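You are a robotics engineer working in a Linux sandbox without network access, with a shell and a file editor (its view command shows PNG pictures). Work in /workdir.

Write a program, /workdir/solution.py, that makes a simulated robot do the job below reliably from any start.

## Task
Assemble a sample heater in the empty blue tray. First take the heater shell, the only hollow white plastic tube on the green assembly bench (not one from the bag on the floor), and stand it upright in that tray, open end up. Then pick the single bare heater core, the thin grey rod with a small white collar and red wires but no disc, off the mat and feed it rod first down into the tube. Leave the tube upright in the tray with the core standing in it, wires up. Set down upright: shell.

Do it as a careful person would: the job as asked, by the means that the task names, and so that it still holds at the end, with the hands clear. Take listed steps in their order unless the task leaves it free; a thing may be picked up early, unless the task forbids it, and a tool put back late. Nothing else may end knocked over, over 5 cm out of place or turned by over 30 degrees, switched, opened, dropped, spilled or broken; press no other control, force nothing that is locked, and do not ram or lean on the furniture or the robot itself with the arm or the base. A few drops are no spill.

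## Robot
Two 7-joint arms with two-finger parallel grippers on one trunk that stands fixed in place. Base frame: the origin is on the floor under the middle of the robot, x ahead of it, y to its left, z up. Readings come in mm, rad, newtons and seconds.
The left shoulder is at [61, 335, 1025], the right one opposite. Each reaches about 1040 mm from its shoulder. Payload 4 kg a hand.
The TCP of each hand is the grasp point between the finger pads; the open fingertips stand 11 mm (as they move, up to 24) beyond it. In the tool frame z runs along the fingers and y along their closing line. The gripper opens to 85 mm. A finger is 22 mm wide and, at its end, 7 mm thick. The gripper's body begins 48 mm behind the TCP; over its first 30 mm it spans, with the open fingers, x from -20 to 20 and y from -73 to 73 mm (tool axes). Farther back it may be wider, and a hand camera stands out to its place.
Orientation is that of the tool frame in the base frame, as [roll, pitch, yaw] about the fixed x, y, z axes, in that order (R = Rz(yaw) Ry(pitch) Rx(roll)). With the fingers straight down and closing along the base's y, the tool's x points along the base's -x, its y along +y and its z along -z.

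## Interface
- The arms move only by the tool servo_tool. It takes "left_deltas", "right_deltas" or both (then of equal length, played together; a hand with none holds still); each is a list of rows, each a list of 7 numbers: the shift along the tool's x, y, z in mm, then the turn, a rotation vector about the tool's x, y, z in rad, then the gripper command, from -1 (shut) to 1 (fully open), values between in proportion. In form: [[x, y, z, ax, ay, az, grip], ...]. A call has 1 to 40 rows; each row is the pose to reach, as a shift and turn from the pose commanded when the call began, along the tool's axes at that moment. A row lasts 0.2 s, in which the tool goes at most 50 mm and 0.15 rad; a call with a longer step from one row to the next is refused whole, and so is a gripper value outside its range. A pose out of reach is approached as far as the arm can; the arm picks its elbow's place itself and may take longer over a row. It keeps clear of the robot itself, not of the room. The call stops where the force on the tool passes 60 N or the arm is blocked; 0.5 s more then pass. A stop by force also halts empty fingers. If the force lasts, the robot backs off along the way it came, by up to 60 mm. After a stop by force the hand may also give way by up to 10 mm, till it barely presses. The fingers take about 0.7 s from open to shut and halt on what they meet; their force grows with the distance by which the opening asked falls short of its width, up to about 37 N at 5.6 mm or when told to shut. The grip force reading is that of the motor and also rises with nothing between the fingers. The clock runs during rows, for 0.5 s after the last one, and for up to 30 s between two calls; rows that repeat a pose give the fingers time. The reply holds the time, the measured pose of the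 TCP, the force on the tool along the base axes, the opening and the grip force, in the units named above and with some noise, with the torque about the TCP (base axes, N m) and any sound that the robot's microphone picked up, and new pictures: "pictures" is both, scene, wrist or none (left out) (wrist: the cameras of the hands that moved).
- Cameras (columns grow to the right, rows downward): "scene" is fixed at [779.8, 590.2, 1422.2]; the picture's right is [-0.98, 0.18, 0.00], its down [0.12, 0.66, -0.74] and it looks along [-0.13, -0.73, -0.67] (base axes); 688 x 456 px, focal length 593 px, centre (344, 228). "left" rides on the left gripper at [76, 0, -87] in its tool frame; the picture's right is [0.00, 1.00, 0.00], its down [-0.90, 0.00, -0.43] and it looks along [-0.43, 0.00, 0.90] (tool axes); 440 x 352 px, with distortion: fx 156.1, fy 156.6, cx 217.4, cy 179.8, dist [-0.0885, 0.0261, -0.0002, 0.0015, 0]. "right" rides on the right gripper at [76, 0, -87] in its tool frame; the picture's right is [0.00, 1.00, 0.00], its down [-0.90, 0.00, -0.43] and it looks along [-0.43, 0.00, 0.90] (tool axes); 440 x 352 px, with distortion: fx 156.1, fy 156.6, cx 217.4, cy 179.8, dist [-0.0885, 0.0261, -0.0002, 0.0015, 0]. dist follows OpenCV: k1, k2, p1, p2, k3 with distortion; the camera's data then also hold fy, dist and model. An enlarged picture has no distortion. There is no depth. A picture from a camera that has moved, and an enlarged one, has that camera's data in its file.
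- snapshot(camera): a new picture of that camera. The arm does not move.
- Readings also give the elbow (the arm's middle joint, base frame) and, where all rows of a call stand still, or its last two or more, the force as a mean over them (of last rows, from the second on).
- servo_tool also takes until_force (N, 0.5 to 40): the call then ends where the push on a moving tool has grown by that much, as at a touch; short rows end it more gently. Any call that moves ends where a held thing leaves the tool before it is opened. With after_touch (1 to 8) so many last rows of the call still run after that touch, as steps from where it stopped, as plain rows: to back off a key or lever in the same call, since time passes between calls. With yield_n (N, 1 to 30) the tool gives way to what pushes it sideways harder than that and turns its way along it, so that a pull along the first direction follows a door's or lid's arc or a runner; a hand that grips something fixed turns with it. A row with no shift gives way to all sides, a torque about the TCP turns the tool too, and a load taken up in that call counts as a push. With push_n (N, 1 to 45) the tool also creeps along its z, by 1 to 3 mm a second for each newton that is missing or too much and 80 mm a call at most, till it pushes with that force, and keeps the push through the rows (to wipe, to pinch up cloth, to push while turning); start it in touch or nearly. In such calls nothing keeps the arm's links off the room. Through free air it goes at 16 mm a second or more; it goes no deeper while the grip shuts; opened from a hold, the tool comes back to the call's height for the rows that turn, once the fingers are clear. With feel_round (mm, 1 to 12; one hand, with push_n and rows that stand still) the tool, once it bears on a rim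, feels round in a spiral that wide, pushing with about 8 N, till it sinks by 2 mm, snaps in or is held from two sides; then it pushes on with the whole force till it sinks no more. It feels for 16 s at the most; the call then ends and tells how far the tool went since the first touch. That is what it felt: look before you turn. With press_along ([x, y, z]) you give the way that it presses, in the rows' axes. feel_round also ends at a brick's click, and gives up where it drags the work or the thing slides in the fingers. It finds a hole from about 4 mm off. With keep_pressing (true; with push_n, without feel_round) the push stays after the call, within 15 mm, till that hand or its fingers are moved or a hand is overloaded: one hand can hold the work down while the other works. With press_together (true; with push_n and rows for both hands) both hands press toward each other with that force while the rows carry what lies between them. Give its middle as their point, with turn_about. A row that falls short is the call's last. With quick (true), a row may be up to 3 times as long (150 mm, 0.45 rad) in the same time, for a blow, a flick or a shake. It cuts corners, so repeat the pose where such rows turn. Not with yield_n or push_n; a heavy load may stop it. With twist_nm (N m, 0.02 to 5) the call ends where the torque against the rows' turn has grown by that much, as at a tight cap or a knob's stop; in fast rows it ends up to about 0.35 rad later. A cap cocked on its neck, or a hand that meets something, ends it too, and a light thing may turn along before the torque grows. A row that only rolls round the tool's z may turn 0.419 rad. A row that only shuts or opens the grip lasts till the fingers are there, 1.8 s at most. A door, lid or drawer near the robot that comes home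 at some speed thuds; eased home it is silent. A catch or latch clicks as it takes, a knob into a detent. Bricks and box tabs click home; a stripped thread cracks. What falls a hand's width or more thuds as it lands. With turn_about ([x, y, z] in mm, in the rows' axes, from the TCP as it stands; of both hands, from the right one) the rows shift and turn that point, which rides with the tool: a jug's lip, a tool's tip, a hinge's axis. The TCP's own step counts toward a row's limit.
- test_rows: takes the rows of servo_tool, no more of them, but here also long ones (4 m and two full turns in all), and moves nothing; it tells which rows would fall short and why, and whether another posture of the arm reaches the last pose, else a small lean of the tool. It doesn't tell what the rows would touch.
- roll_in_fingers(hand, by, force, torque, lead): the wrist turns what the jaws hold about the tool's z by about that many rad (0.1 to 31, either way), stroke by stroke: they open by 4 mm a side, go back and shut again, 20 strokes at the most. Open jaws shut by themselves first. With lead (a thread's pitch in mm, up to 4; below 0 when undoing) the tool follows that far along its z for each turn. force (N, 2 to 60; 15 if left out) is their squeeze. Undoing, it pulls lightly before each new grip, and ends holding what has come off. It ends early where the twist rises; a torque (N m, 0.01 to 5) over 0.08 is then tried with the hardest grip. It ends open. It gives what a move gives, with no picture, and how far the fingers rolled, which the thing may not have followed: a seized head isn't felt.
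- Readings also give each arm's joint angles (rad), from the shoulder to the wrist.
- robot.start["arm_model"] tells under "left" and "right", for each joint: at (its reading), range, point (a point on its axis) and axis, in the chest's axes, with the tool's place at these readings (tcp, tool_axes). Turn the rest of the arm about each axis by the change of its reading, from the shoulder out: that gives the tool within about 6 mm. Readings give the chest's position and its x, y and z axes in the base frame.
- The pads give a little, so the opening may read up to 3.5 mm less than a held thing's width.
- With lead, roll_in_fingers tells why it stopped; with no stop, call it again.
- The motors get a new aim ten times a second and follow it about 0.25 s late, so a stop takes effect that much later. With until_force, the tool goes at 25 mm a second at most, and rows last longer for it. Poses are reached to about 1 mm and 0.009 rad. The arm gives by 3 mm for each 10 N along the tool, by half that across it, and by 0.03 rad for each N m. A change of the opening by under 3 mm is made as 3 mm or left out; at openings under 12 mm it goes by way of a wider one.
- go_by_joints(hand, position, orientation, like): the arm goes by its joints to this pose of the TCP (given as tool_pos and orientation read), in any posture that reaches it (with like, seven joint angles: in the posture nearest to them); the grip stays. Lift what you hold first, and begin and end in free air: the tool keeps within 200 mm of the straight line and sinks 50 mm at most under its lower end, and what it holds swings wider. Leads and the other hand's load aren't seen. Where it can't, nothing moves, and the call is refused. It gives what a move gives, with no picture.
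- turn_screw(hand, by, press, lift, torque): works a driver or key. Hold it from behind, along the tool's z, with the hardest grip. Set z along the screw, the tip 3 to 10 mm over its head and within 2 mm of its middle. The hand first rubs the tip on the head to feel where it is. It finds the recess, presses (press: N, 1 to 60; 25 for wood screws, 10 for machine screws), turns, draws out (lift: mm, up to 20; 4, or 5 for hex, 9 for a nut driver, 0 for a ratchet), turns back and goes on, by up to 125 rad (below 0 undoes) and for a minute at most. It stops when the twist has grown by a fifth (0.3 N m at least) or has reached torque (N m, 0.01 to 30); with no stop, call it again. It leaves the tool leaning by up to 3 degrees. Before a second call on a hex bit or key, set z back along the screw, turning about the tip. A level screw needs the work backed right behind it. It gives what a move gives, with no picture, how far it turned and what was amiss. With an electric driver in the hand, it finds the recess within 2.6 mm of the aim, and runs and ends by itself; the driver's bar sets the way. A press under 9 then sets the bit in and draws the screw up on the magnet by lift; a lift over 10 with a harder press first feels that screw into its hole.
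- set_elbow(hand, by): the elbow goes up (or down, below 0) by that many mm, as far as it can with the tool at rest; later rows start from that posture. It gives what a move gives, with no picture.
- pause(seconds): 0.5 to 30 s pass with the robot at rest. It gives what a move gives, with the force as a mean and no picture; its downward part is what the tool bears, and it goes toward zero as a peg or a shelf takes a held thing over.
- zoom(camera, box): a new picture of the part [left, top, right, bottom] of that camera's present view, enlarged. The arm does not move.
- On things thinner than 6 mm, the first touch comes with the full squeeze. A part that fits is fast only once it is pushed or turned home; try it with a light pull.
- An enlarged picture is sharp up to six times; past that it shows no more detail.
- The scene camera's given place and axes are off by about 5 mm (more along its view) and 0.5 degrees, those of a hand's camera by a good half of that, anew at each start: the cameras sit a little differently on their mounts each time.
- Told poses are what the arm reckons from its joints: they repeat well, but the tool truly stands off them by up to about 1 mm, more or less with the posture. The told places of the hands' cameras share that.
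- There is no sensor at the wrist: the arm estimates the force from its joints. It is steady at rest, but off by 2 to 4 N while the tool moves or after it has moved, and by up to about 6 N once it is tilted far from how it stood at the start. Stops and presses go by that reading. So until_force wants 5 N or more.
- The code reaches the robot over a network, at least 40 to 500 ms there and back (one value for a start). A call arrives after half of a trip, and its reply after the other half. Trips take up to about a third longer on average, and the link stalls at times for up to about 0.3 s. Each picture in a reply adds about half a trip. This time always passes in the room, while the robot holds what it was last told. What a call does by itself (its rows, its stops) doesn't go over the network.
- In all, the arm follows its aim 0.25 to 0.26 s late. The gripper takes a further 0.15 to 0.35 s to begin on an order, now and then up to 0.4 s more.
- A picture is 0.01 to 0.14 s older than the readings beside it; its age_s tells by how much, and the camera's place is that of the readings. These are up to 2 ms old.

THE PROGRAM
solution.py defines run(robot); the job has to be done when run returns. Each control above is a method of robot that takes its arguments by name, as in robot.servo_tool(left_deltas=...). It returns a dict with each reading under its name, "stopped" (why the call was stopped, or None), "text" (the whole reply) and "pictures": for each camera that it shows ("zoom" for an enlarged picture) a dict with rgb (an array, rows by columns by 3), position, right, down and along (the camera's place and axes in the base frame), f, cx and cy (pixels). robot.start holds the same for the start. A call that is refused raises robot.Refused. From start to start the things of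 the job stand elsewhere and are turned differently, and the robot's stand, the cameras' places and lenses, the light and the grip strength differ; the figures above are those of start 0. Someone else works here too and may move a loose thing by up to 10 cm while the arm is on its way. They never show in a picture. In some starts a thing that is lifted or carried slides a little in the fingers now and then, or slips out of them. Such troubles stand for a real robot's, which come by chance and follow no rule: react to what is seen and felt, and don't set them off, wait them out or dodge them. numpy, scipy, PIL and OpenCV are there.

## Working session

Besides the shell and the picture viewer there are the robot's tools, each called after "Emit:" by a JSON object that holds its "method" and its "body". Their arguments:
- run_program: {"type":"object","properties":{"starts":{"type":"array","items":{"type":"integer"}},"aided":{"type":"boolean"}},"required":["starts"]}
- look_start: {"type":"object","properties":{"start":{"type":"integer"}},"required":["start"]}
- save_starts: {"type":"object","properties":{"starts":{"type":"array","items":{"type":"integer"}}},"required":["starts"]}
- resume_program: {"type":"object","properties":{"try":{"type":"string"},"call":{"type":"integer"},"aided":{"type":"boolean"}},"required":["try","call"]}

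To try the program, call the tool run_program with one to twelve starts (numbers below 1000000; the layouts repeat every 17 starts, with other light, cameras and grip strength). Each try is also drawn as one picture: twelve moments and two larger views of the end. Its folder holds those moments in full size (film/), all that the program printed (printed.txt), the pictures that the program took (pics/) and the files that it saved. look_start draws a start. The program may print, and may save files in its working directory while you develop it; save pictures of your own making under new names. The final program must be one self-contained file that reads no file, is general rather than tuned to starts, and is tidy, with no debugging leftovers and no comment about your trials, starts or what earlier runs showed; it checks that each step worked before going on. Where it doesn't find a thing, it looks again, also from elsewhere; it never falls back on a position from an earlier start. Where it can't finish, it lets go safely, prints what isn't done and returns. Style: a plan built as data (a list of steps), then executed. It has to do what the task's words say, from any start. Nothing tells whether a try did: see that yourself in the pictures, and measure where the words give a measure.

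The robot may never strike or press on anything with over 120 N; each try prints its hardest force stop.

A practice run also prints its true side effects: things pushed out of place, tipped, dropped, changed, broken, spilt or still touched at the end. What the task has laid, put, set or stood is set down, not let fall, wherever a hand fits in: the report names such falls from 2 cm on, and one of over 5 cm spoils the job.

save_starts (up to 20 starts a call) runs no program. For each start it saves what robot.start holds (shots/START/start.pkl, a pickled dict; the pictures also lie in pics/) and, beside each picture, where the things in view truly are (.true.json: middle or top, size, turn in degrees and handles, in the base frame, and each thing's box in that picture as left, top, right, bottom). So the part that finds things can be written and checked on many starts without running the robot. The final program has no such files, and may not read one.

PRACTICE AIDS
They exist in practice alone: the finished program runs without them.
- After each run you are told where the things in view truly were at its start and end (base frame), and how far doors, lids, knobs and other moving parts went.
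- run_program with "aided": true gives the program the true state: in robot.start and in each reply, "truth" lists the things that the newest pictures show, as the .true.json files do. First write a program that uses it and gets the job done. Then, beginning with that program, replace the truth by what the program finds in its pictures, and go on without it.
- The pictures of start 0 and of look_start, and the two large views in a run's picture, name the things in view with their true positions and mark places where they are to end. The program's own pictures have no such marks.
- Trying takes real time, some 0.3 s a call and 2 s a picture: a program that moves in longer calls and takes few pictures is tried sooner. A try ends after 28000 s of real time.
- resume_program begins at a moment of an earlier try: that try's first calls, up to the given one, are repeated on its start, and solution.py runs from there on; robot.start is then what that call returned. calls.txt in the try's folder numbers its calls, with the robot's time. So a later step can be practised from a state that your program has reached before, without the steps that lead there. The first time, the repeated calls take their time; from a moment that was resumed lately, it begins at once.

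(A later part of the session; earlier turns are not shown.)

View /tmp/m0.png

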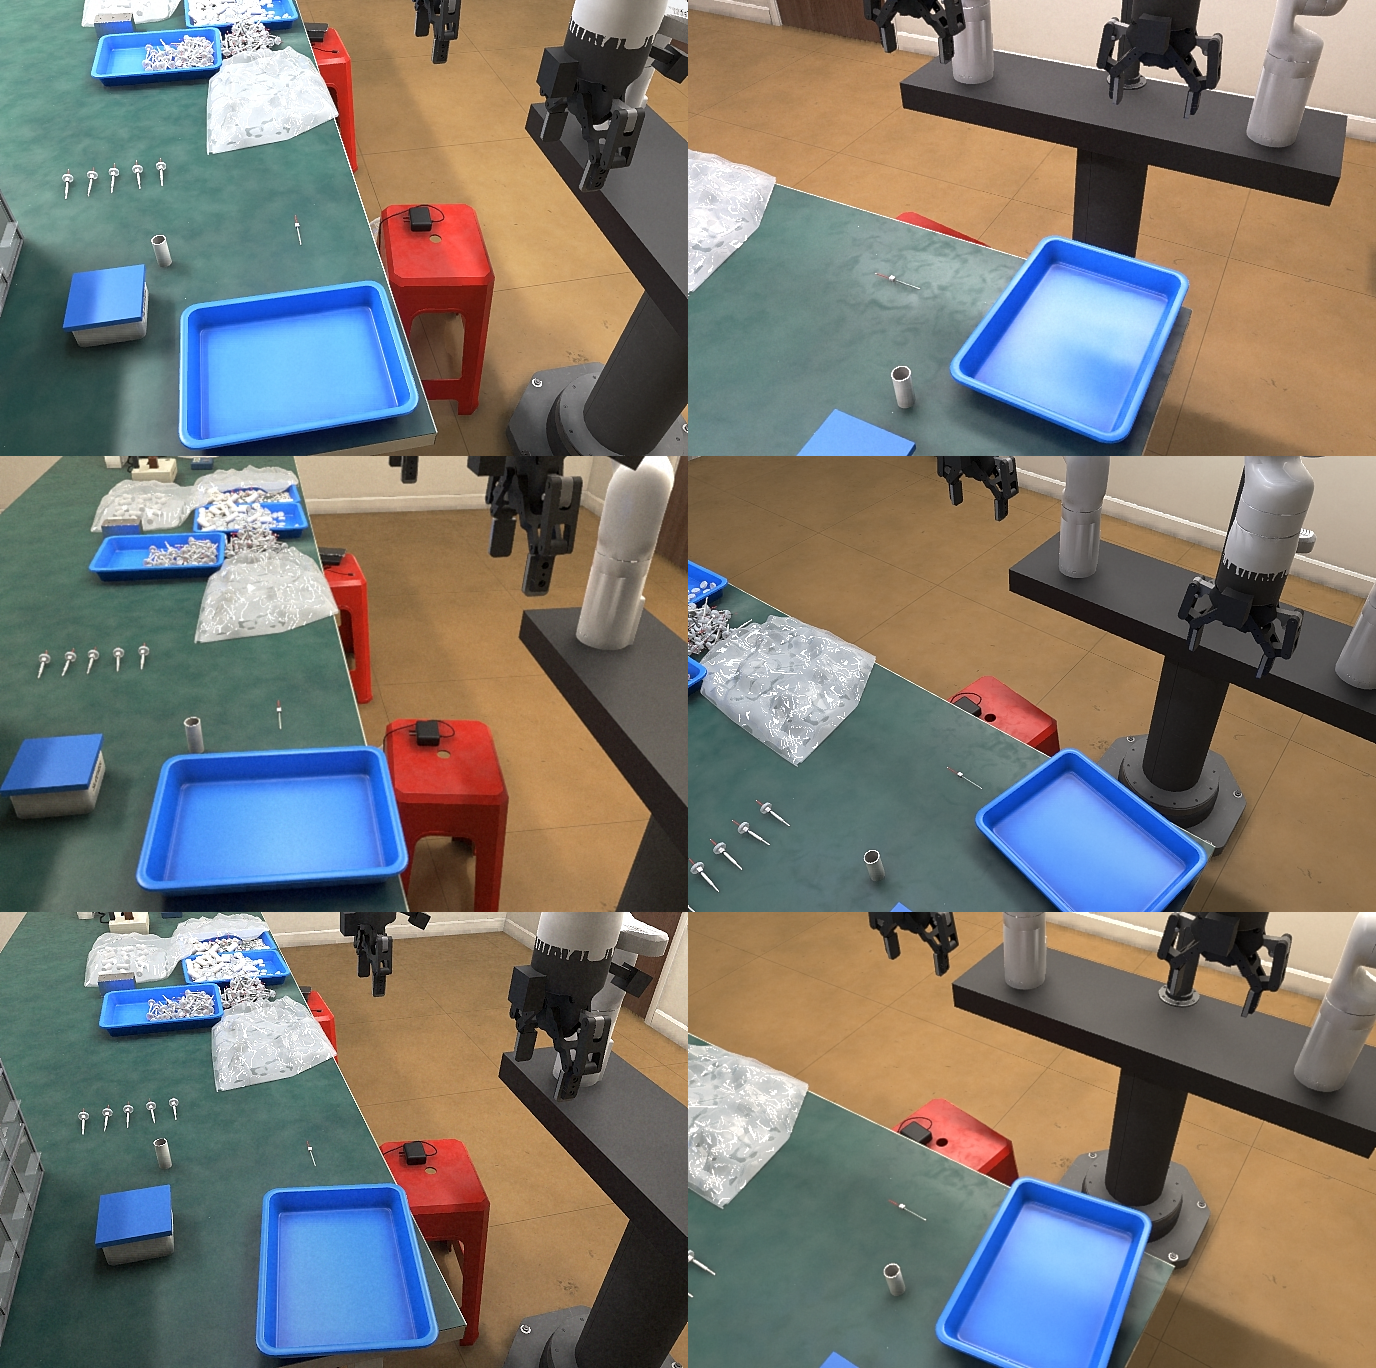

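View /tmp/m1.png

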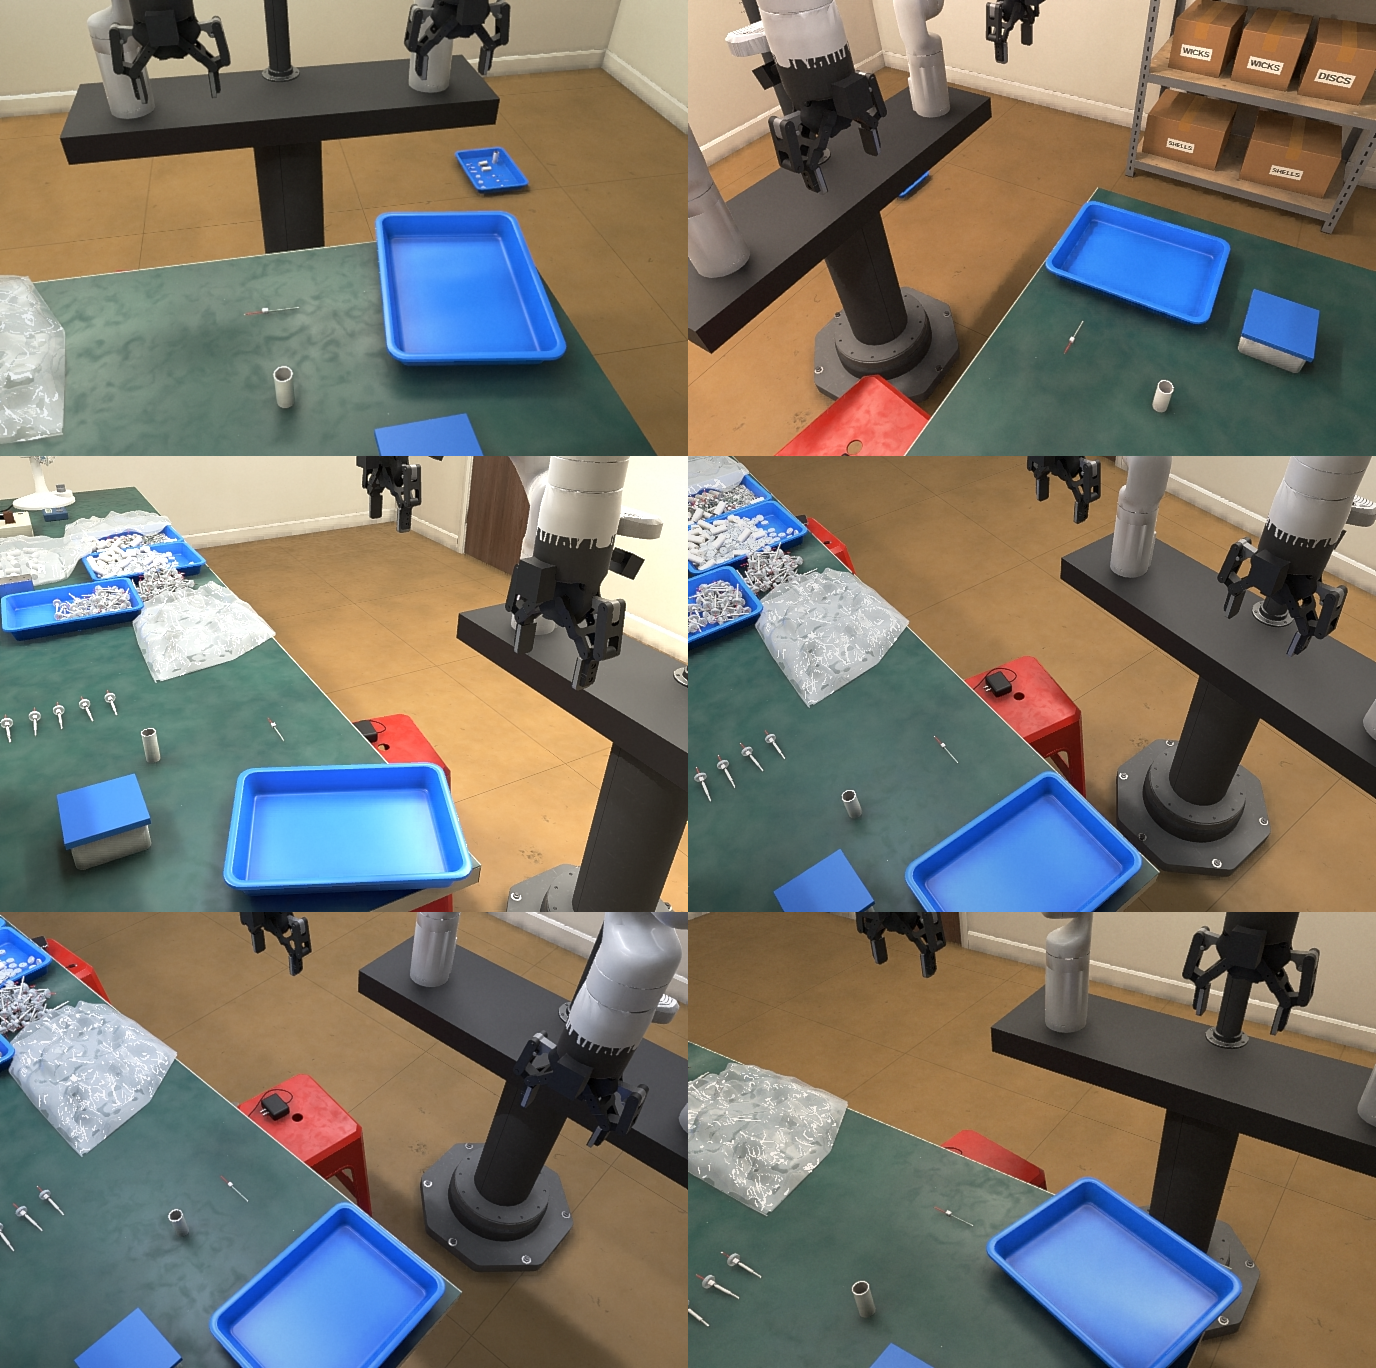

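View /tmp/m2.png

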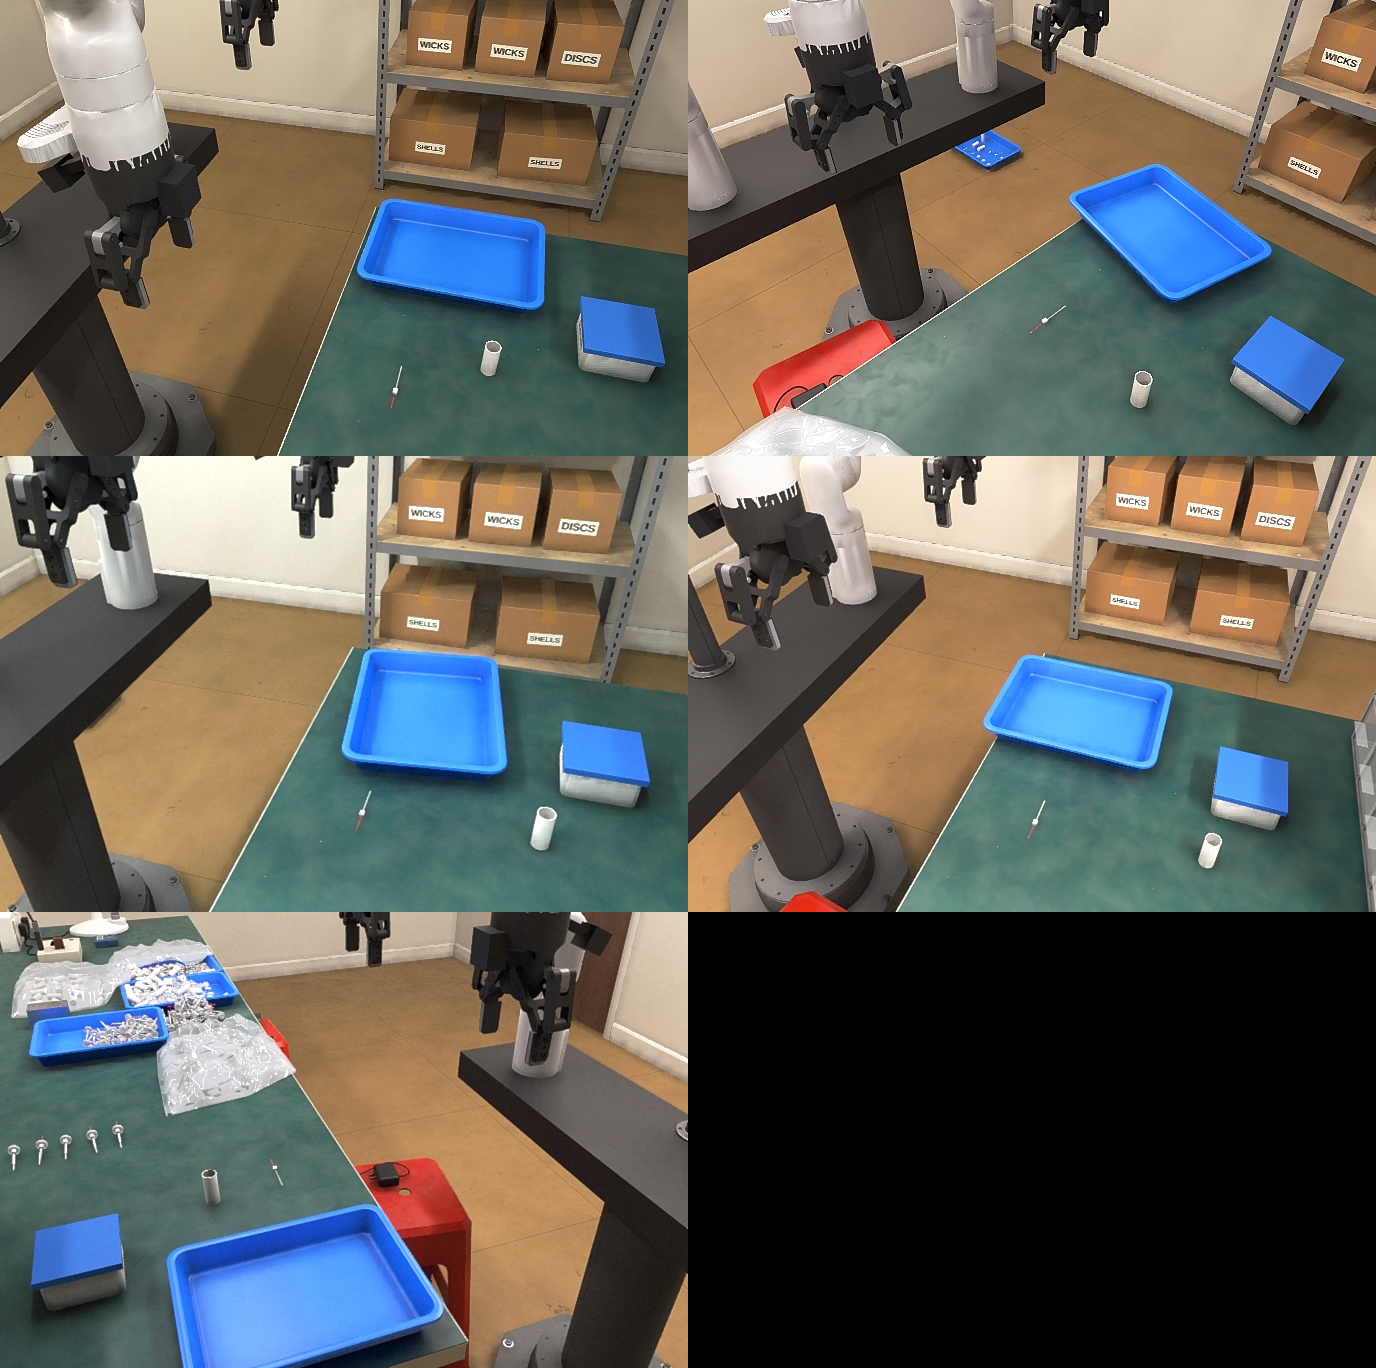

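```bash
cd /workdir; cat > solution.py <<'EOF'
import numpy as np, pickle
def run(robot):
    print([m for m in dir(robot) if not m.startswith('_')])
    out=[]
    for t in robot.start['truth'] if isinstance(robot.start['truth'],list) else [robot.start['truth']]:
        print(t)
    for cam,box in [('scene',[215,273,329,349]),('scene',[227,349,341,425]),('scene',[90,0,260,113]),('right',[110,180,330,352])]:
        r=robot.zoom(camera=cam,box=box)
        print(r['text']); print({k:(v if k!='rgb' else v.shape) for k,v in r['pictures']['zoom'].items()}); print(list(r.keys()))
    r=robot.test_rows(right_deltas=[[0,0,100,0,0,0,1],[-400,0,100,0,0,0,1]])
    print(r)
    for g in (0.5,0,-0.4,-0.6,-0.8,-1):
        r=robot.servo_tool(right_deltas=[[0,0,0,0,0,0,g]],pictures='wrist')
        print(g,r['text'])
    r=robot.zoom(camera='right',box=[170,170,270,250])
    r=robot.zoom(camera='scene',box=[110,20,224,110])
EOF
```

```text
(no output)
```

Emit:
{"method": "run_program", "body": {"starts": [6], "aided": true}}

```text
start 6: the program ran to its end; ended at 7 s after 13 calls; force stops 0; side effects: none; picture: runs/002_start6/film.png
truly, at the start (base frame, mm): plastic shell middle [864.0, -84.0, 775.0], turned 156.0 degrees; spare tray middle [732.0, 168.0, 768.0], turned -100.0 degrees; wired heater core middle [720.0, -88.0, 753.0], turned 0.0 degrees; first shell bore top [864.0, -84.0, 752.0], turned 156.0 degrees
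truly, at the end (base frame, mm): plastic shell middle [864.0, -84.0, 775.0], turned 156.0 degrees; spare tray middle [732.0, 168.0, 768.0], turned -100.0 degrees; wired heater core middle [720.0, -88.0, 753.0], turned 0.0 degrees; first shell bore top [864.0, -84.0, 752.0], turned 156.0 degrees
t_orientation: [-3.142, 0.001, -3.142]
left_force: [0.0, -0.1, -0.1]
left_mean force: [-0.05, -0.11, -0.05]
left_moment: [0.01, -0.01, 0.0]
left_gripper_width: 85.2
left_gripper_force: 0.0
left_joint angles: [-0.237, 0.518, -0.764, 1.559, 0.374, 1.215, 2.55]
left_elbow: [256.7, 385.0, 1393.0]
right_tool_pos: [513.7, -176.7, 982.6]
right_orientation: [3.14, 0.0, 3.142]
right_force: [0.0, 0.0, 0.1]
right_mean force: [0.0, 0.02, 0.0]
right_moment: [-0.02, 0.0, -0.01]
right_gripper_width: 17.1
right_gripper_force: 0.0
right_joint angles: [-0.141, 0.571, -0.768, 1.459, 0.401, 1.274, 2.475]
right_elbow: [280.0, -368.0, 1380.8]
right joints allow a turn about the tool's z of: [6.283, -1.222]
chest position: [-0.1, -0.0, 1024.8]
chest axes: [[1.0, 0.0, 0.0], [0.0, 1.0, 0.0], [0.0, 0.0, 1.0]]
-0.8 clock: 6.2
left_tool_pos: [499.3, 214.6, 976.6]
left_orientation: [-3.142, 0.001, -3.142]
left_force: [0.0, -0.1, -0.1]
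left_mean force: [-0.03, -0.13, -0.09]
left_moment: [0.01, -0.01, 0.0]
left_gripper_width: 85.2
left_gripper_force: 0.1
left_joint angles: [-0.237, 0.518, -0.764, 1.559, 0.374, 1.215, 2.55]
left_elbow: [256.7, 385.0, 1393.0]
right_tool_pos: [513.7, -176.7, 982.6]
right_orientation: [3.14, 0.0, 3.142]
right_force: [-0.1, 0.0, 0.0]
right_mean force: [-0.04, 0.02, 0.02]
right_moment: [0.0, 0.0, -0.01]
right_gripper_width: 8.4
right_gripper_force: 0.0
right_joint angles: [-0.141, 0.571, -0.768, 1.459, 0.401, 1.274, 2.475]
right_elbow: [280.0, -368.0, 1380.8]
right joints allow a turn about the tool's z of: [6.283, -1.222]
chest position: [-0.1, -0.0, 1024.8]
chest axes: [[1.0, 0.0, 0.0], [0.0, 1.0, 0.0], [0.0, 0.0, 1.0]]
-1 clock: 7.2
left_tool_pos: [499.3, 214.6, 976.6]
left_orientation: [-3.142, 0.001, -3.142]
left_force: [-0.1, -0.1, -0.1]
left_mean force: [-0.05, -0.11, -0.12]
left_moment: [0.01, -0.01, 0.0]
left_gripper_width: 85.2
left_gripper_force: 0.0
left_joint angles: [-0.237, 0.518, -0.764, 1.559, 0.374, 1.215, 2.55]
left_elbow: [256.7, 385.0, 1393.0]
right_tool_pos: [513.7, -176.6, 982.6]
right_orientation: [3.14, 0.0, 3.142]
right_force: [0.0, 0.1, 0.0]
right_mean force: [-0.04, 0.01, 0.03]
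right_moment: [-0.01, -0.01, 0.0]
right_gripper_width: 0.0
right_gripper_force: 27.9
right_joint angles: [-0.141, 0.571, -0.768, 1.459, 0.401, 1.274, 2.475]
right_elbow: [280.0, -368.0, 1380.8]
right joints allow a turn about the tool's z of: [6.283, -1.222]
chest position: [-0.1, -0.0, 1024.8]
chest axes: [[1.0, 0.0, 0.0], [0.0, 1.0, 0.0], [0.0, 0.0, 1.0]]
```

```bash
cd /workdir; ls -R runs/002_start6; head -c 9000 runs/002_start6/printed.txt; cat runs/002_start6/calls.txt
```

```text
runs/002_start6:
calls.txt
film
film.png
pics
printed.txt
solution.py

runs/002_start6/film:
00_0s.png
01_0s.png
02_0s.png
03_6s.png
04_6s.png
05_6s.png
06_6s.png
07_6s.png
08_6s.png
09_7s.png
10_7s.png
11_7s.png

runs/002_start6/pics:
000_left.json
000_left.png
000_right.json
000_right.png
000_scene.json
000_scene.png
001_zoom.json
001_zoom.png
002_zoom.json
002_zoom.png
003_zoom.json
003_zoom.png
004_zoom.json
004_zoom.png
006_right.json
006_right.png
007_right.json
007_right.png
008_right.json
008_right.png
009_right.json
009_right.png
010_right.json
010_right.png
012_right.json
012_right.png
013_zoom.json
013_zoom.png
014_zoom.json
014_zoom.png
['Refused', 'start']
{'name': 'plastic shell', 'centre': [864.0, -84.0, 775.0], 'size': [21.0, 20.0, 50.0], 'yaw': 156.0, 'tilt': 0, 'foot_top_z': [750.0, 800.0]}
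{'name': 'spare tray', 'centre': [732.0, 168.0, 768.0], 'size': [215.0, 285.0, 36.0], 'yaw': -100.0, 'tilt': 0, 'foot_top_z': [750.0, 786.0]}
{'name': 'wired heater core', 'centre': [720.0, -88.0, 753.0], 'size': [6.0, 6.0, 74.0], 'yaw': 0.0, 'tilt': 89, 'foot_top_z': [749.0, 757.0]}
{'name': 'first shell bore', 'top': [864.0, -84.0, 752.0], 'size': [19.0, 19.0], 'yaw': 156.0}
6.00 times; it has an f, cx and cy of its own
{'position': array([1283.1,  -91.5, 1344.6]), 'right': array([0.1752, 0.9845, 0.    ]), 'down': array([ 0.6177, -0.1099, -0.7787]), 'along': array([-0.7667,  0.1364, -0.6274]), 'f': 3562.4, 'cx': 776.0, 'cy': -270.0, 'age_s': 0.094, 'rgb': (456, 688, 3)}
['stopped', 'text', '6.00 times; it has an f, cx and cy of its own', 'truth', 'pictures']
6.00 times; it has an f, cx and cy of its own
{'position': array([1283.1,  -91.5, 1344.6]), 'right': array([0.1752, 0.9845, 0.    ]), 'down': array([ 0.6177, -0.1099, -0.7787]), 'along': array([-0.7667,  0.1364, -0.6274]), 'f': 3562.4, 'cx': 704.0, 'cy': -726.0, 'age_s': 0.104, 'rgb': (456, 688, 3)}
['stopped', 'text', '6.00 times; it has an f, cx and cy of its own', 'truth', 'pictures']
4.04 times; it has an f, cx and cy of its own
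{'position': array([1283.1,  -91.5, 1344.6]), 'right': array([0.1752, 0.9845, 0.    ]), 'down': array([ 0.6177, -0.1099, -0.7787]), 'along': array([-0.7667,  0.1364, -0.6274]), 'f': 2395.9, 'cx': 1026.0, 'cy': 920.1, 'age_s': 0.103, 'rgb': (456, 688, 3)}
['stopped', 'text', '4.04 times; it has an f, cx and cy of its own', 'truth', 'pictures']
1.85 times; it has an f, cx and cy of its own
{'position': array([ 437.6, -177.7, 1069.9]), 'right': array([0.0014, 1.    , 0.0011]), 'down': array([ 0.902 , -0.0016,  0.4317]), 'along': array([ 4.317e-01,  4.000e-04, -9.020e-01]), 'f': 289.3, 'cx': 216.2, 'cy': 2.9, 'age_s': 0.095, 'rgb': (351, 440, 3)}
['stopped', 'text', '1.85 times; it has an f, cx and cy of its own', 'truth', 'pictures']
{'stopped': None, 'text': 'right hand would fall short: row 2 (row 2: joint 4 at its end (1 is at the shoulder); short by 152.0 mm and 0.0 rad; no clear posture reaches the last pose from here)', 'right hand would fall short': 'row 2 (row 2: joint 4 at its end (1 is at the shoulder); short by 152.0 mm and 0.0 rad; no clear posture reaches the last pose from here)', 'truth': [{'name': 'plastic shell', 'centre': [864.0, -84.0, 775.0], 'size': [21.0, 20.0, 50.0], 'yaw': 156.0, 'tilt': 0, 'foot_top_z': [750.0, 800.0]}, {'name': 'spare tray', 'centre': [732.0, 168.0, 768.0], 'size': [215.0, 285.0, 36.0], 'yaw': -100.0, 'tilt': 0, 'foot_top_z': [750.0, 786.0]}, {'name': 'wired heater core', 'centre': [720.0, -88.0, 753.0], 'size': [6.0, 6.0, 74.0], 'yaw': 0.0, 'tilt': 89, 'foot_top_z': [749.0, 757.0]}, {'name': 'first shell bore', 'top': [864.0, -84.0, 752.0], 'size': [19.0, 19.0], 'yaw': 156.0}], 'pictures': {}}
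0.5 clock: 1.4
left_tool_pos: [499.3, 214.6, 976.5]
left_orientation: [-3.142, 0.001, -3.142]
left_force: [0.0, 0.0, 0.0]
left_mean force: [-0.02, -0.01, -0.03]
left_moment: [0.0, 0.0, 0.0]
left_gripper_width: 85.2
left_gripper_force: 0.1
left_joint angles: [-0.237, 0.518, -0.764, 1.559, 0.374, 1.215, 2.55]
left_elbow: [256.7, 385.0, 1393.0]
right_tool_pos: [513.7, -176.7, 982.6]
right_orientation: [3.14, 0.0, 3.142]
right_force: [0.0, 0.0, 0.0]
right_mean force: [-0.01, 0.01, 0.0]
right_moment: [-0.01, 0.0, 0.0]
right_gripper_width: 64.5
right_gripper_force: 0.0
right_joint angles: [-0.141, 0.571, -0.768, 1.459, 0.401, 1.274, 2.475]
right_elbow: [280.0, -368.0, 1380.8]
right joints allow a turn about the tool's z of: [6.283, -1.222]
chest position: [-0.1, -0.0, 1024.8]
chest axes: [[1.0, 0.0, 0.0], [0.0, 1.0, 0.0], [0.0, 0.0, 1.0]]
0 clock: 2.6
left_tool_pos: [499.3, 214.6, 976.6]
left_orientation: [-3.142, 0.001, -3.142]
left_force: [0.0, 0.0, 0.0]
left_mean force: [-0.02, -0.02, -0.02]
left_moment: [0.01, 0.0, 0.0]
left_gripper_width: 85.2
left_gripper_force: 0.1
left_joint angles: [-0.237, 0.518, -0.764, 1.559, 0.374, 1.215, 2.55]
left_elbow: [256.7, 385.0, 1393.0]
right_tool_pos: [513.7, -176.7, 982.6]
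right_orientation: [3.14, 0.0, 3.142]
right_force: [0.0, 0.0, 0.0]
right_mean force: [0.01, 0.02, 0.02]
right_moment: [-0.01, -0.01, 0.0]
right_gripper_width: 42.3
right_gripper_force: 0.1
right_joint angles: [-0.141, 0.571, -0.768, 1.459, 0.401, 1.274, 2.475]
right_elbow: [280.0, -368.0, 1380.8]
right joints allow a turn about the tool's z of: [6.283, -1.222]
chest position: [-0.1, -0.0, 1024.8]
chest axes: [[1.0, 0.0, 0.0], [0.0, 1.0, 0.0], [0.0, 0.0, 1.0]]
-0.4 clock: 3.8
left_tool_pos: [499.3, 214.6, 976.6]
left_orientation: [-3.142, 0.001, -3.142]
left_force: [0.0, -0.1, -0.1]
left_mean force: [-0.02, -0.05, -0.03]
left_moment: [0.01, -0.01, -0.01]
left_gripper_width: 85.2
left_gripper_force: 0.1
left_joint angles: [-0.237, 0.518, -0.764, 1.559, 0.374, 1.215, 2.55]
left_elbow: [256.7, 385.0, 1393.0]
right_tool_pos: [513.7, -176.7, 982.6]
right_orientation: [3.14, 0.0, 3.142]
right_force: [0.0, 0.0, 0.0]
right_mean force: [0.01, 0.02, 0.03]
right_moment: [-0.01, -0.01, 0.01]
right_gripper_width: 25.2
right_gripper_force: 0.0
right_joint angles: [-0.141, 0.571, -0.768, 1.459, 0.401, 1.274, 2.475]
right_elbow: [280.0, -368.0, 1380.8]
right joints allow a turn about the tool's z of: [6.283, -1.222]
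chest position: [-0.1, -0.0, 1024.8]
chest axes: [[1.0, 0.0, 0.0], [0.0, 1.0, 0.0], [0.0, 0.0, 1.0]]
-0.6 clock: 5.0
left_tool_pos: [499.3, 214.6, 976.5]
left_orientation: [-3.142, 0.001, -3.142]
left_force: [0.0, -0.1, -0.1]
left_mean force: [-0.05, -0.11, -0.05]
left_moment: [0.01, -0.01, 0.0]
left_gripper_width: 85.2
left_gripper_force: 0.0
left_joint angles: [-0.237, 0.518, -0.764, 1.559, 0.374, 1.215, 2.55]
left_elbow: [256.7, 385.0, 1393.0]
right_tool_pos: [513.7, -176.7, 982.6]
right_orientation: [3.14, 0.0, 3.142]
right_force: [0.0, 0.0, 0.1]
right_mean force: [0.0, 0.02, 0.0]
right_moment: [-0.02, 0.0, -0.01]
right_gripper_width: 17.1
right_gripper_force: 0.0
right_joint angles: [-0.141, 0.571, -0.768, 1.459, 0.401, 1.274, 2.475]
right_elbow: [280.0, -368.0, 1380.8]
right joints allow a turn about the tool's z of: [6.283, -1.222]
chest position: [-0.1, -0.0, 1024.8]
chest axes: [[1.0, 0.0, 0.0], [0.0, 1.0, 0.0], [0.0, 0.0, 1.0]]
-0.8 clock: 6.2
left_tool_pos: [499.3, 214.6, 976.6]
left_orientation: [-3.142, 0.001, -3.142]
left_force: [0.0, -0.1, -0.1]
left_mean force: [-0.03, -0.13, -0.09]
left_moment: [0.01, -0.01, 0.0]
left_gripper_width: 85.2
left_gripper_force: 0.1
left_joint angles: [-0.237, 0.518, -0.764, 1.559, 0.374, 1.215, 2.55]
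left_elbow: [256.7, 385.0, 1393.0]
right_tool_pos: [513.7, -176.7, 982.6]
right_orientation: [3.14, 0.0, 3.142]
right_force: [-0.1, 0.0, 0.0]
right_mean force: [-0.04, 0.02, 0.02]
right_moment: [0.0, 0.0, -0.01]
right_gripper_width: 8.4
right_gripper_force: 0.0
right_joint angles: [-0.141, 0.571, -0.768, 1.459, 0.401, 1.274, 2.475]
right_elbow: [280.0, -368.0, 1380.8]
right joints allow a turn about the tool's z of: [6.283, -1.222]
chest position: [-0.1, -0.0, 1024.8]
chest axes: [[1.0, 0.0, 0.0], [0.0, 1.0, 0.0], [0.0, 0.0, 1.0]]
-1 clock: 7.2
left_tool_pos: [499.3, 214.6, 976.6]
left_orientation: [-3.142, 0.001, -3.142]
left_force: [-0.1, -0.1, -0.1]
left_mean force: [-0.05, -0.11, -0.12]
left_moment: [0.01, -0.01, 0.0]
left_gripper_width: 85.2
left_gripper_force: 0.0
left_joint angles: [-0.237, 0.518, -0.764, 1.559, 0.374, 1.215, 2.55]
left_elbow: [256.7, 385.0, 1393.0]
right_tool_pos: [513.7, -176.6, 982.6]
right_orientation: [3.14, 0.0, 3.142]
right_force: [0.0, 0.1, 0.0]
right_mean force: [-0.04, 0.01, 0.03]
right_moment: [-0.01, -0.01, 0.0]
right_gripper_width: 0.0
right_gripper_force: 27.9
right_joint angles: [-0.141, 0.571, -0.768, 1.459, 0.401, 1.274, 2.475]
right_elbow: [280.0, -368.0, 1380.8]
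right joints allow a turn about the tool's z of: [6.283, -1.222]
chest position: [-0.1, -0.0, 1024.8]
chest axes: [[1.0, 0.0, 0.0], [0.0, 1.0, 0.0], [0.0, 0.0, 1.0]]
1 0.1 s zoom
2 0.2 s zoom
3 0.3 s zoom
4 0.4 s zoom
5 0.4 s test_rows
6 1.4 s servo_tool
7 2.6 s servo_tool
8 3.8 s servo_tool
9 5.0 s servo_tool
10 6.2 s servo_tool
11 7.2 s servo_tool
12 7.3 s zoom
13 7.4 s zoom
```

```bash
cd /workdir; mkdir -p tools; cat > tools/mont.py <<'EOF'
import sys
from PIL import Image, ImageDraw
def mont(files,out,cols=2,w=688,h=456):
    n=len(files); rows=(n+cols-1)//cols
    M=Image.new('RGB',(cols*w,rows*h))
    for i,f in enumerate(files):
        im=Image.open(f).convert('RGB'); s=min(w/im.width,h/im.height)
        im=im.resize((int(im.width*s),int(im.height*s)),Image.LANCZOS)
        ImageDraw.Draw(im).text((3,3),'/'.join(f.split('/')[-3::2]),fill=(255,255,0))
        M.paste(im,((i%cols)*w,(i//cols)*h))
    M.save(out)
if __name__=='__main__':
    cols=int(sys.argv[1]); w=int(sys.argv[2]); h=int(sys.argv[3])
    mont(sys.argv[4:],'/tmp/m.png',cols,w,h)
EOF
p=runs/002_start6/pics; python3 tools/mont.py 2 688 456 $p/001_zoom.png $p/002_zoom.png $p/003_zoom.png $p/014_zoom.png $p/004_zoom.png $p/013_zoom.png
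```

```text
(no output)
```

View /tmp/m.png

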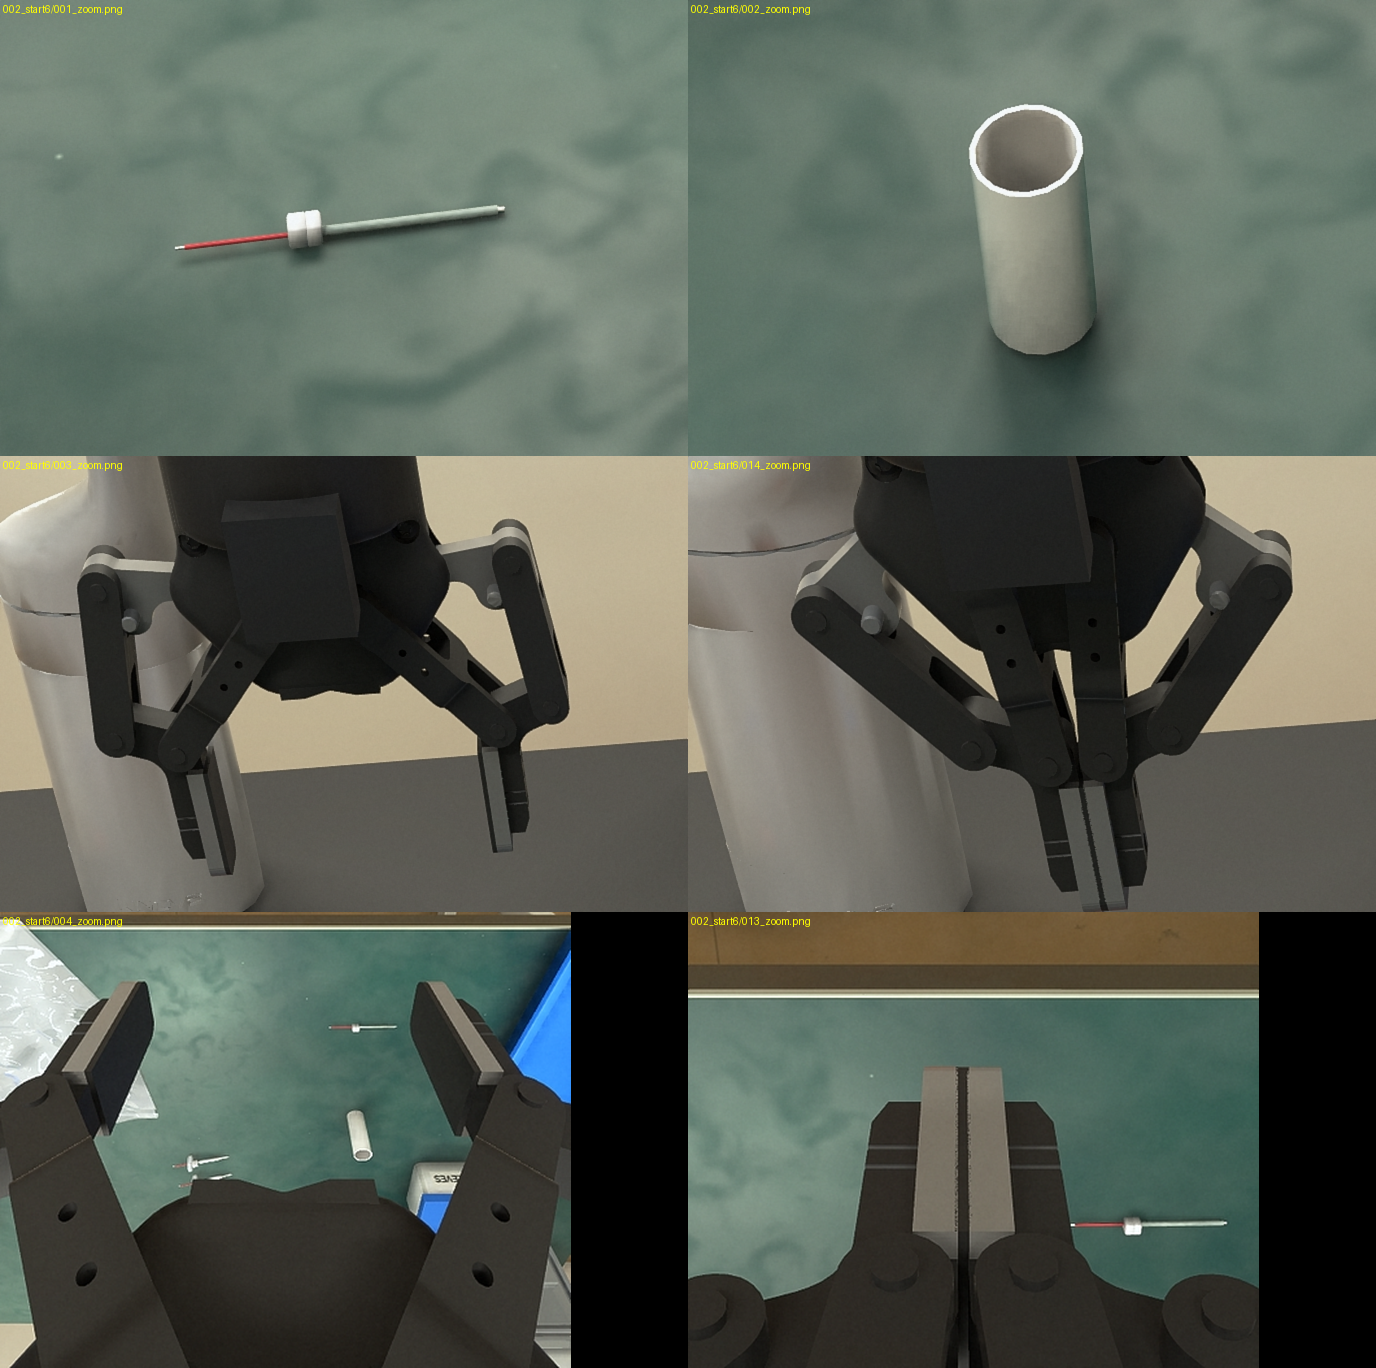

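```bash
cd /workdir; cat > tools/base.py <<'EOF'
import numpy as np, pickle
from scipy.spatial.transform import Rotation as Rot
UP=np.array([0,0,1.])
def unit(v):
    v=np.asarray(v,float); return v/np.linalg.norm(v)
def frame(z,x):
    z=unit(z); x=unit(x-z*np.dot(x,z)); return np.column_stack([x,np.cross(z,x),z])
def leaning(heading,lean,camera_up=True):
    h=np.array([np.cos(heading),np.sin(heading),0.])
    z=h*np.sin(lean)-UP*np.cos(lean); x=h*np.cos(lean)+UP*np.sin(lean)
    return frame(z,x if camera_up else -x)
def project(pic,P):
    d=np.asarray(P,float)-pic['position']
    x=d@pic['right']/(d@pic['along']); y=d@pic['down']/(d@pic['along'])
    if 'dist' in pic:
        k1,k2,p1,p2,k3=pic['dist']; r=x*x+y*y; k=1+k1*r+k2*r*r+k3*r**3
        x,y=x*k+2*p1*x*y+p2*(r+2*x*x), y*k+p1*(r+2*y*y)+2*p2*x*y
    return np.stack([pic['cx']+pic['f']*x,pic['cy']+pic.get('fy',pic['f'])*y],-1)
class H:
    def __init__(s,robot,side='right'):
        s.r=robot; s.side=side; s.last=robot.start; s.grip=1; s.pics=dict(robot.start['pictures'])
    @property
    def p(s): return np.array(s.last[s.side+'_tool_pos'])
    @property
    def R(s): return Rot.from_euler('xyz',s.last[s.side+'_orientation']).as_matrix()
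    def show(s,tag=''):
        l=s.last; k=s.side
        print(tag,'t',l['clock'],'p',l[k+'_tool_pos'],'F',l[k+'_force'],'w',l[k+'_gripper_width'],'gf',l[k+'_gripper_force'],'q',l[k+'_joint angles'],'stop',l['stopped'])
    def move(s,p,R=None,width=None,step=30,turn=.12,tag='',**kw):
        if width is not None: s.grip=width/42.5-1
        R=s.R if R is None else R
        d=s.R.T@(np.asarray(p,float)-s.p); w=Rot.from_matrix(s.R.T@R).as_rotvec()
        n=int(max(1,np.ceil(np.linalg.norm(d)/step),np.ceil(np.linalg.norm(w)/turn)))
        rows=[[*(d*i/n),*(w*i/n),s.grip] for i in range(1,n+1)]
        s.last=s.r.servo_tool(**{s.side+'_deltas':[[float(v) for v in r] for r in rows]},**kw); s.pics.update(s.last['pictures']); s.show(tag); return s.last
    def jaw(s,width,tag='jaw',**kw):
        s.grip=width/42.5-1
        s.last=s.r.servo_tool(**{s.side+'_deltas':[[0,0,0,0,0,0,s.grip]]},**kw); s.pics.update(s.last['pictures']); s.show(tag); return s.last
    def zoom(s,cam,P,k):
        pic=s.r.snapshot(camera=cam)['pictures'][cam] if cam!='scene' else s.pics['scene']
        u,v=project(pic,P); h,w=pic['rgb'].shape[:2]; a,b=w/k/2,h/k/2
        u=min(max(u,a),w-a); v=min(max(v,b),h-b)
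        return s.r.zoom(camera=cam,box=[float(u-a),float(v-b),float(u+a),float(v+b)])
def truth(r,name):
    for t in r['truth']:
        if t['name']==name: return t
EOF
cat tools/base.py > solution.py; cat >> solution.py <<'EOF'
def run(robot):
    h=H(robot)
    c=np.array(truth(robot.start,'wired heater core')['centre'])
    s=np.array(truth(robot.start,'plastic shell')['centre'])
    print(robot.start['right joints allow a turn about the tool\'s z of'] if 'right joints allow a turn about the tool\'s z of' in robot.start else '')
    h.move([650,-130,900],leaning(np.pi/2,0),width=16,tag='side')
    h.zoom('scene',h.p+[0,0,80],2.2)
    R=leaning(np.pi/2,np.radians(45))
    g=c+[0,-30,0]
    h.move(g+[0,0,60],R,tag='hover')
    h.zoom('right',c,3)
    h.zoom('scene',h.p+[0,-40,20],2.2)
    h.move(h.p+[0,0,-30],R,tag='low')
    h.move(h.p+[0,0,-30],R,tag='touch',until_force=6,step=2)
    h.zoom('right',c,3)
    h.zoom('scene',c+[0,-30,0],6)
    h.zoom('scene',h.p+[0,-40,20],2.2)
    h.last=robot.pause(seconds=.5);h.show('pause')
    h.move(h.p+[0,0,1],R,tag='up')
    h.jaw(0)
    h.zoom('right',c,3)
    h.zoom('scene',c+[0,-30,0],6)
    h.move(h.p+[0,0,40],R,tag='lift')
    r=h.zoom('right',c+[0,0,40],3); print(r['truth'])
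    r=h.zoom('scene',c+[0,-30,40],6); print(r['truth'])
EOF
```

```text
(no output)
```

Emit:
{"method": "run_program", "body": {"starts": [6], "aided": true}}

```text
start 6: the program ran to its end; ended at 14 s after 22 calls; force stops 0; side effects: none; picture: runs/003_start6/film.png
truly, at the start (base frame, mm): plastic shell middle [864.0, -84.0, 775.0], turned 156.0 degrees; spare tray middle [732.0, 168.0, 768.0], turned -100.0 degrees; wired heater core middle [720.0, -88.0, 753.0], turned 0.0 degrees; first shell bore top [864.0, -84.0, 752.0], turned 156.0 degrees
truly, at the end (base frame, mm): plastic shell middle [864.0, -84.0, 775.0], turned 156.0 degrees; spare tray middle [732.0, 168.0, 768.0], turned -100.0 degrees; wired heater core middle [720.0, -88.0, 753.0], turned 0.0 degrees; first shell bore top [864.0, -84.0, 752.0], turned 156.0 degrees; sleeve tub lid middle [1000.0, 49.0, 798.0], turned -90.0 degrees; sleeve tub middle [1000.0, 49.0, 775.0], turned -90.0 degrees; crumpled empty polythene bag middle [739.0, -527.0, 768.0]
 776.0] F [0.1, 3.1, -2.1] w 15.6 gf 0.0 q [-0.251, 1.337, -0.705, 0.892, -0.119, 1.028, 1.676] stop None
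jaw t 12.2 p [720.2, -118.9, 776.2] F [-0.7, 2.6, -1.5] w 0.0 gf 23.8 q [-0.251, 1.337, -0.705, 0.892, -0.119, 1.028, 1.676] stop None
lift t 13.3 p [719.9, -119.0, 811.8] F [-0.1, 2.6, -2.2] w 0.0 gf 27.3 q [-0.258, 1.276, -0.712, 0.916, -0.126, 1.044, 1.642] stop stopped in row 2 (right hand): the held thing left the tool; the commanded pose is now the measured one
[{'name': 'plastic shell', 'centre': [864.0, -84.0, 775.0], 'size': [21.0, 20.0, 50.0], 'yaw': 156.0, 'tilt': 0, 'foot_top_z': [750.0, 800.0]}, {'name': 'spare tray', 'centre': [732.0, 168.0, 768.0], 'size': [215.0, 285.0, 36.0], 'yaw': -100.0, 'tilt': 0, 'foot_top_z': [750.0, 786.0]}, {'name': 'wired heater core', 'centre': [720.0, -88.0, 753.0], 'size': [6.0, 6.0, 74.0], 'yaw': 0.0, 'tilt': 89, 'foot_top_z': [749.0, 757.0]}, {'name': 'first shell bore', 'top': [864.0, -84.0, 752.0], 'size': [19.0, 19.0], 'yaw': 156.0}, {'name': 'sleeve tub lid', 'centre': [1000.0, 49.0, 798.0], 'size': [98.0, 98.0, 10.0], 'yaw': -90.0, 'tilt': 0, 'foot_top_z': [793.0, 803.0]}, {'name': 'sleeve tub', 'centre': [1000.0, 49.0, 775.0], 'size': [90.0, 90.0, 50.0], 'yaw': -90.0, 'tilt': 0, 'foot_top_z': [750.0, 800.0]}, {'name': 'crumpled empty polythene bag', 'centre': [739.0, -527.0, 768.0], 'corners': [[819.0, -678.0, 750.0], [863.0, -331.0, 750.0], [590.0, -425.0, 755.0], [657.0, -679.0, 756.0]], 'top_z': 819.0}]
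[{'name': 'plastic shell', 'centre': [864.0, -84.0, 775.0], 'size': [21.0, 20.0, 50.0], 'yaw': 156.0, 'tilt': 0, 'foot_top_z': [750.0, 800.0]}, {'name': 'spare tray', 'centre': [732.0, 168.0, 768.0], 'size': [215.0, 285.0, 36.0], 'yaw': -100.0, 'tilt': 0, 'foot_top_z': [750.0, 786.0]}, {'name': 'wired heater core', 'centre': [720.0, -88.0, 753.0], 'size': [6.0, 6.0, 74.0], 'yaw': 0.0, 'tilt': 89, 'foot_top_z': [749.0, 757.0]}, {'name': 'first shell bore', 'top': [864.0, -84.0, 752.0], 'size': [19.0, 19.0], 'yaw': 156.0}, {'name': 'sleeve tub lid', 'centre': [1000.0, 49.0, 798.0], 'size': [98.0, 98.0, 10.0], 'yaw': -90.0, 'tilt': 0, 'foot_top_z': [793.0, 803.0]}, {'name': 'sleeve tub', 'centre': [1000.0, 49.0, 775.0], 'size': [90.0, 90.0, 50.0], 'yaw': -90.0, 'tilt': 0, 'foot_top_z': [750.0, 800.0]}, {'name': 'crumpled empty polythene bag', 'centre': [739.0, -527.0, 768.0], 'corners': [[819.0, -678.0, 750.0], [863.0, -331.0, 750.0], [590.0, -425.0, 755.0], [657.0, -679.0, 756.0]], 'top_z': 819.0}]
```

```bash
cd /workdir; r=runs/003_start6; grep -v "^\[{" $r/printed.txt; python3 tools/mont.py 3 600 420 $r/pics/*zoom.png
```

```text
side t 3.4 p [650.2, -130.0, 899.9] F [-0.6, 2.8, -0.3] w 15.6 gf 0.0 q [0.201, 0.895, -0.304, 0.97, 0.241, 1.311, 1.115] stop None
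hover t 5.6 p [720.7, -118.6, 813.3] F [0.5, 3.0, -2.9] w 15.6 gf 0.1 q [-0.258, 1.272, -0.712, 0.916, -0.127, 1.042, 1.642] stop None
low t 6.8 p [720.2, -118.8, 783.6] F [0.9, 2.8, -2.2] w 15.6 gf 0.1 q [-0.251, 1.325, -0.707, 0.894, -0.12, 1.035, 1.67] stop None
touch t 8.8 p [720.2, -118.6, 775.0] F [0.0, 3.3, -0.9] w 15.6 gf 0.0 q [-0.251, 1.339, -0.705, 0.892, -0.119, 1.028, 1.677] stop stopped in row 7 (right hand): the force on the tool changed by as much as was asked; the commanded pose now lies on the row's line, as far along as the tool got
pause t 10.3 p [720.2, -118.6, 775.0] F [0.2, 3.5, -1.6] w 15.6 gf 0.0 q [-0.251, 1.339, -0.705, 0.892, -0.119, 1.028, 1.677] stop None
up t 11.1 p [720.3, -118.9, 776.0] F [0.1, 3.1, -2.1] w 15.6 gf 0.0 q [-0.251, 1.337, -0.705, 0.892, -0.119, 1.028, 1.676] stop None
jaw t 12.2 p [720.2, -118.9, 776.2] F [-0.7, 2.6, -1.5] w 0.0 gf 23.8 q [-0.251, 1.337, -0.705, 0.892, -0.119, 1.028, 1.676] stop None
lift t 13.3 p [719.9, -119.0, 811.8] F [-0.1, 2.6, -2.2] w 0.0 gf 27.3 q [-0.258, 1.276, -0.712, 0.916, -0.126, 1.044, 1.642] stop stopped in row 2 (right hand): the held thing left the tool; the commanded pose is now the measured one
```

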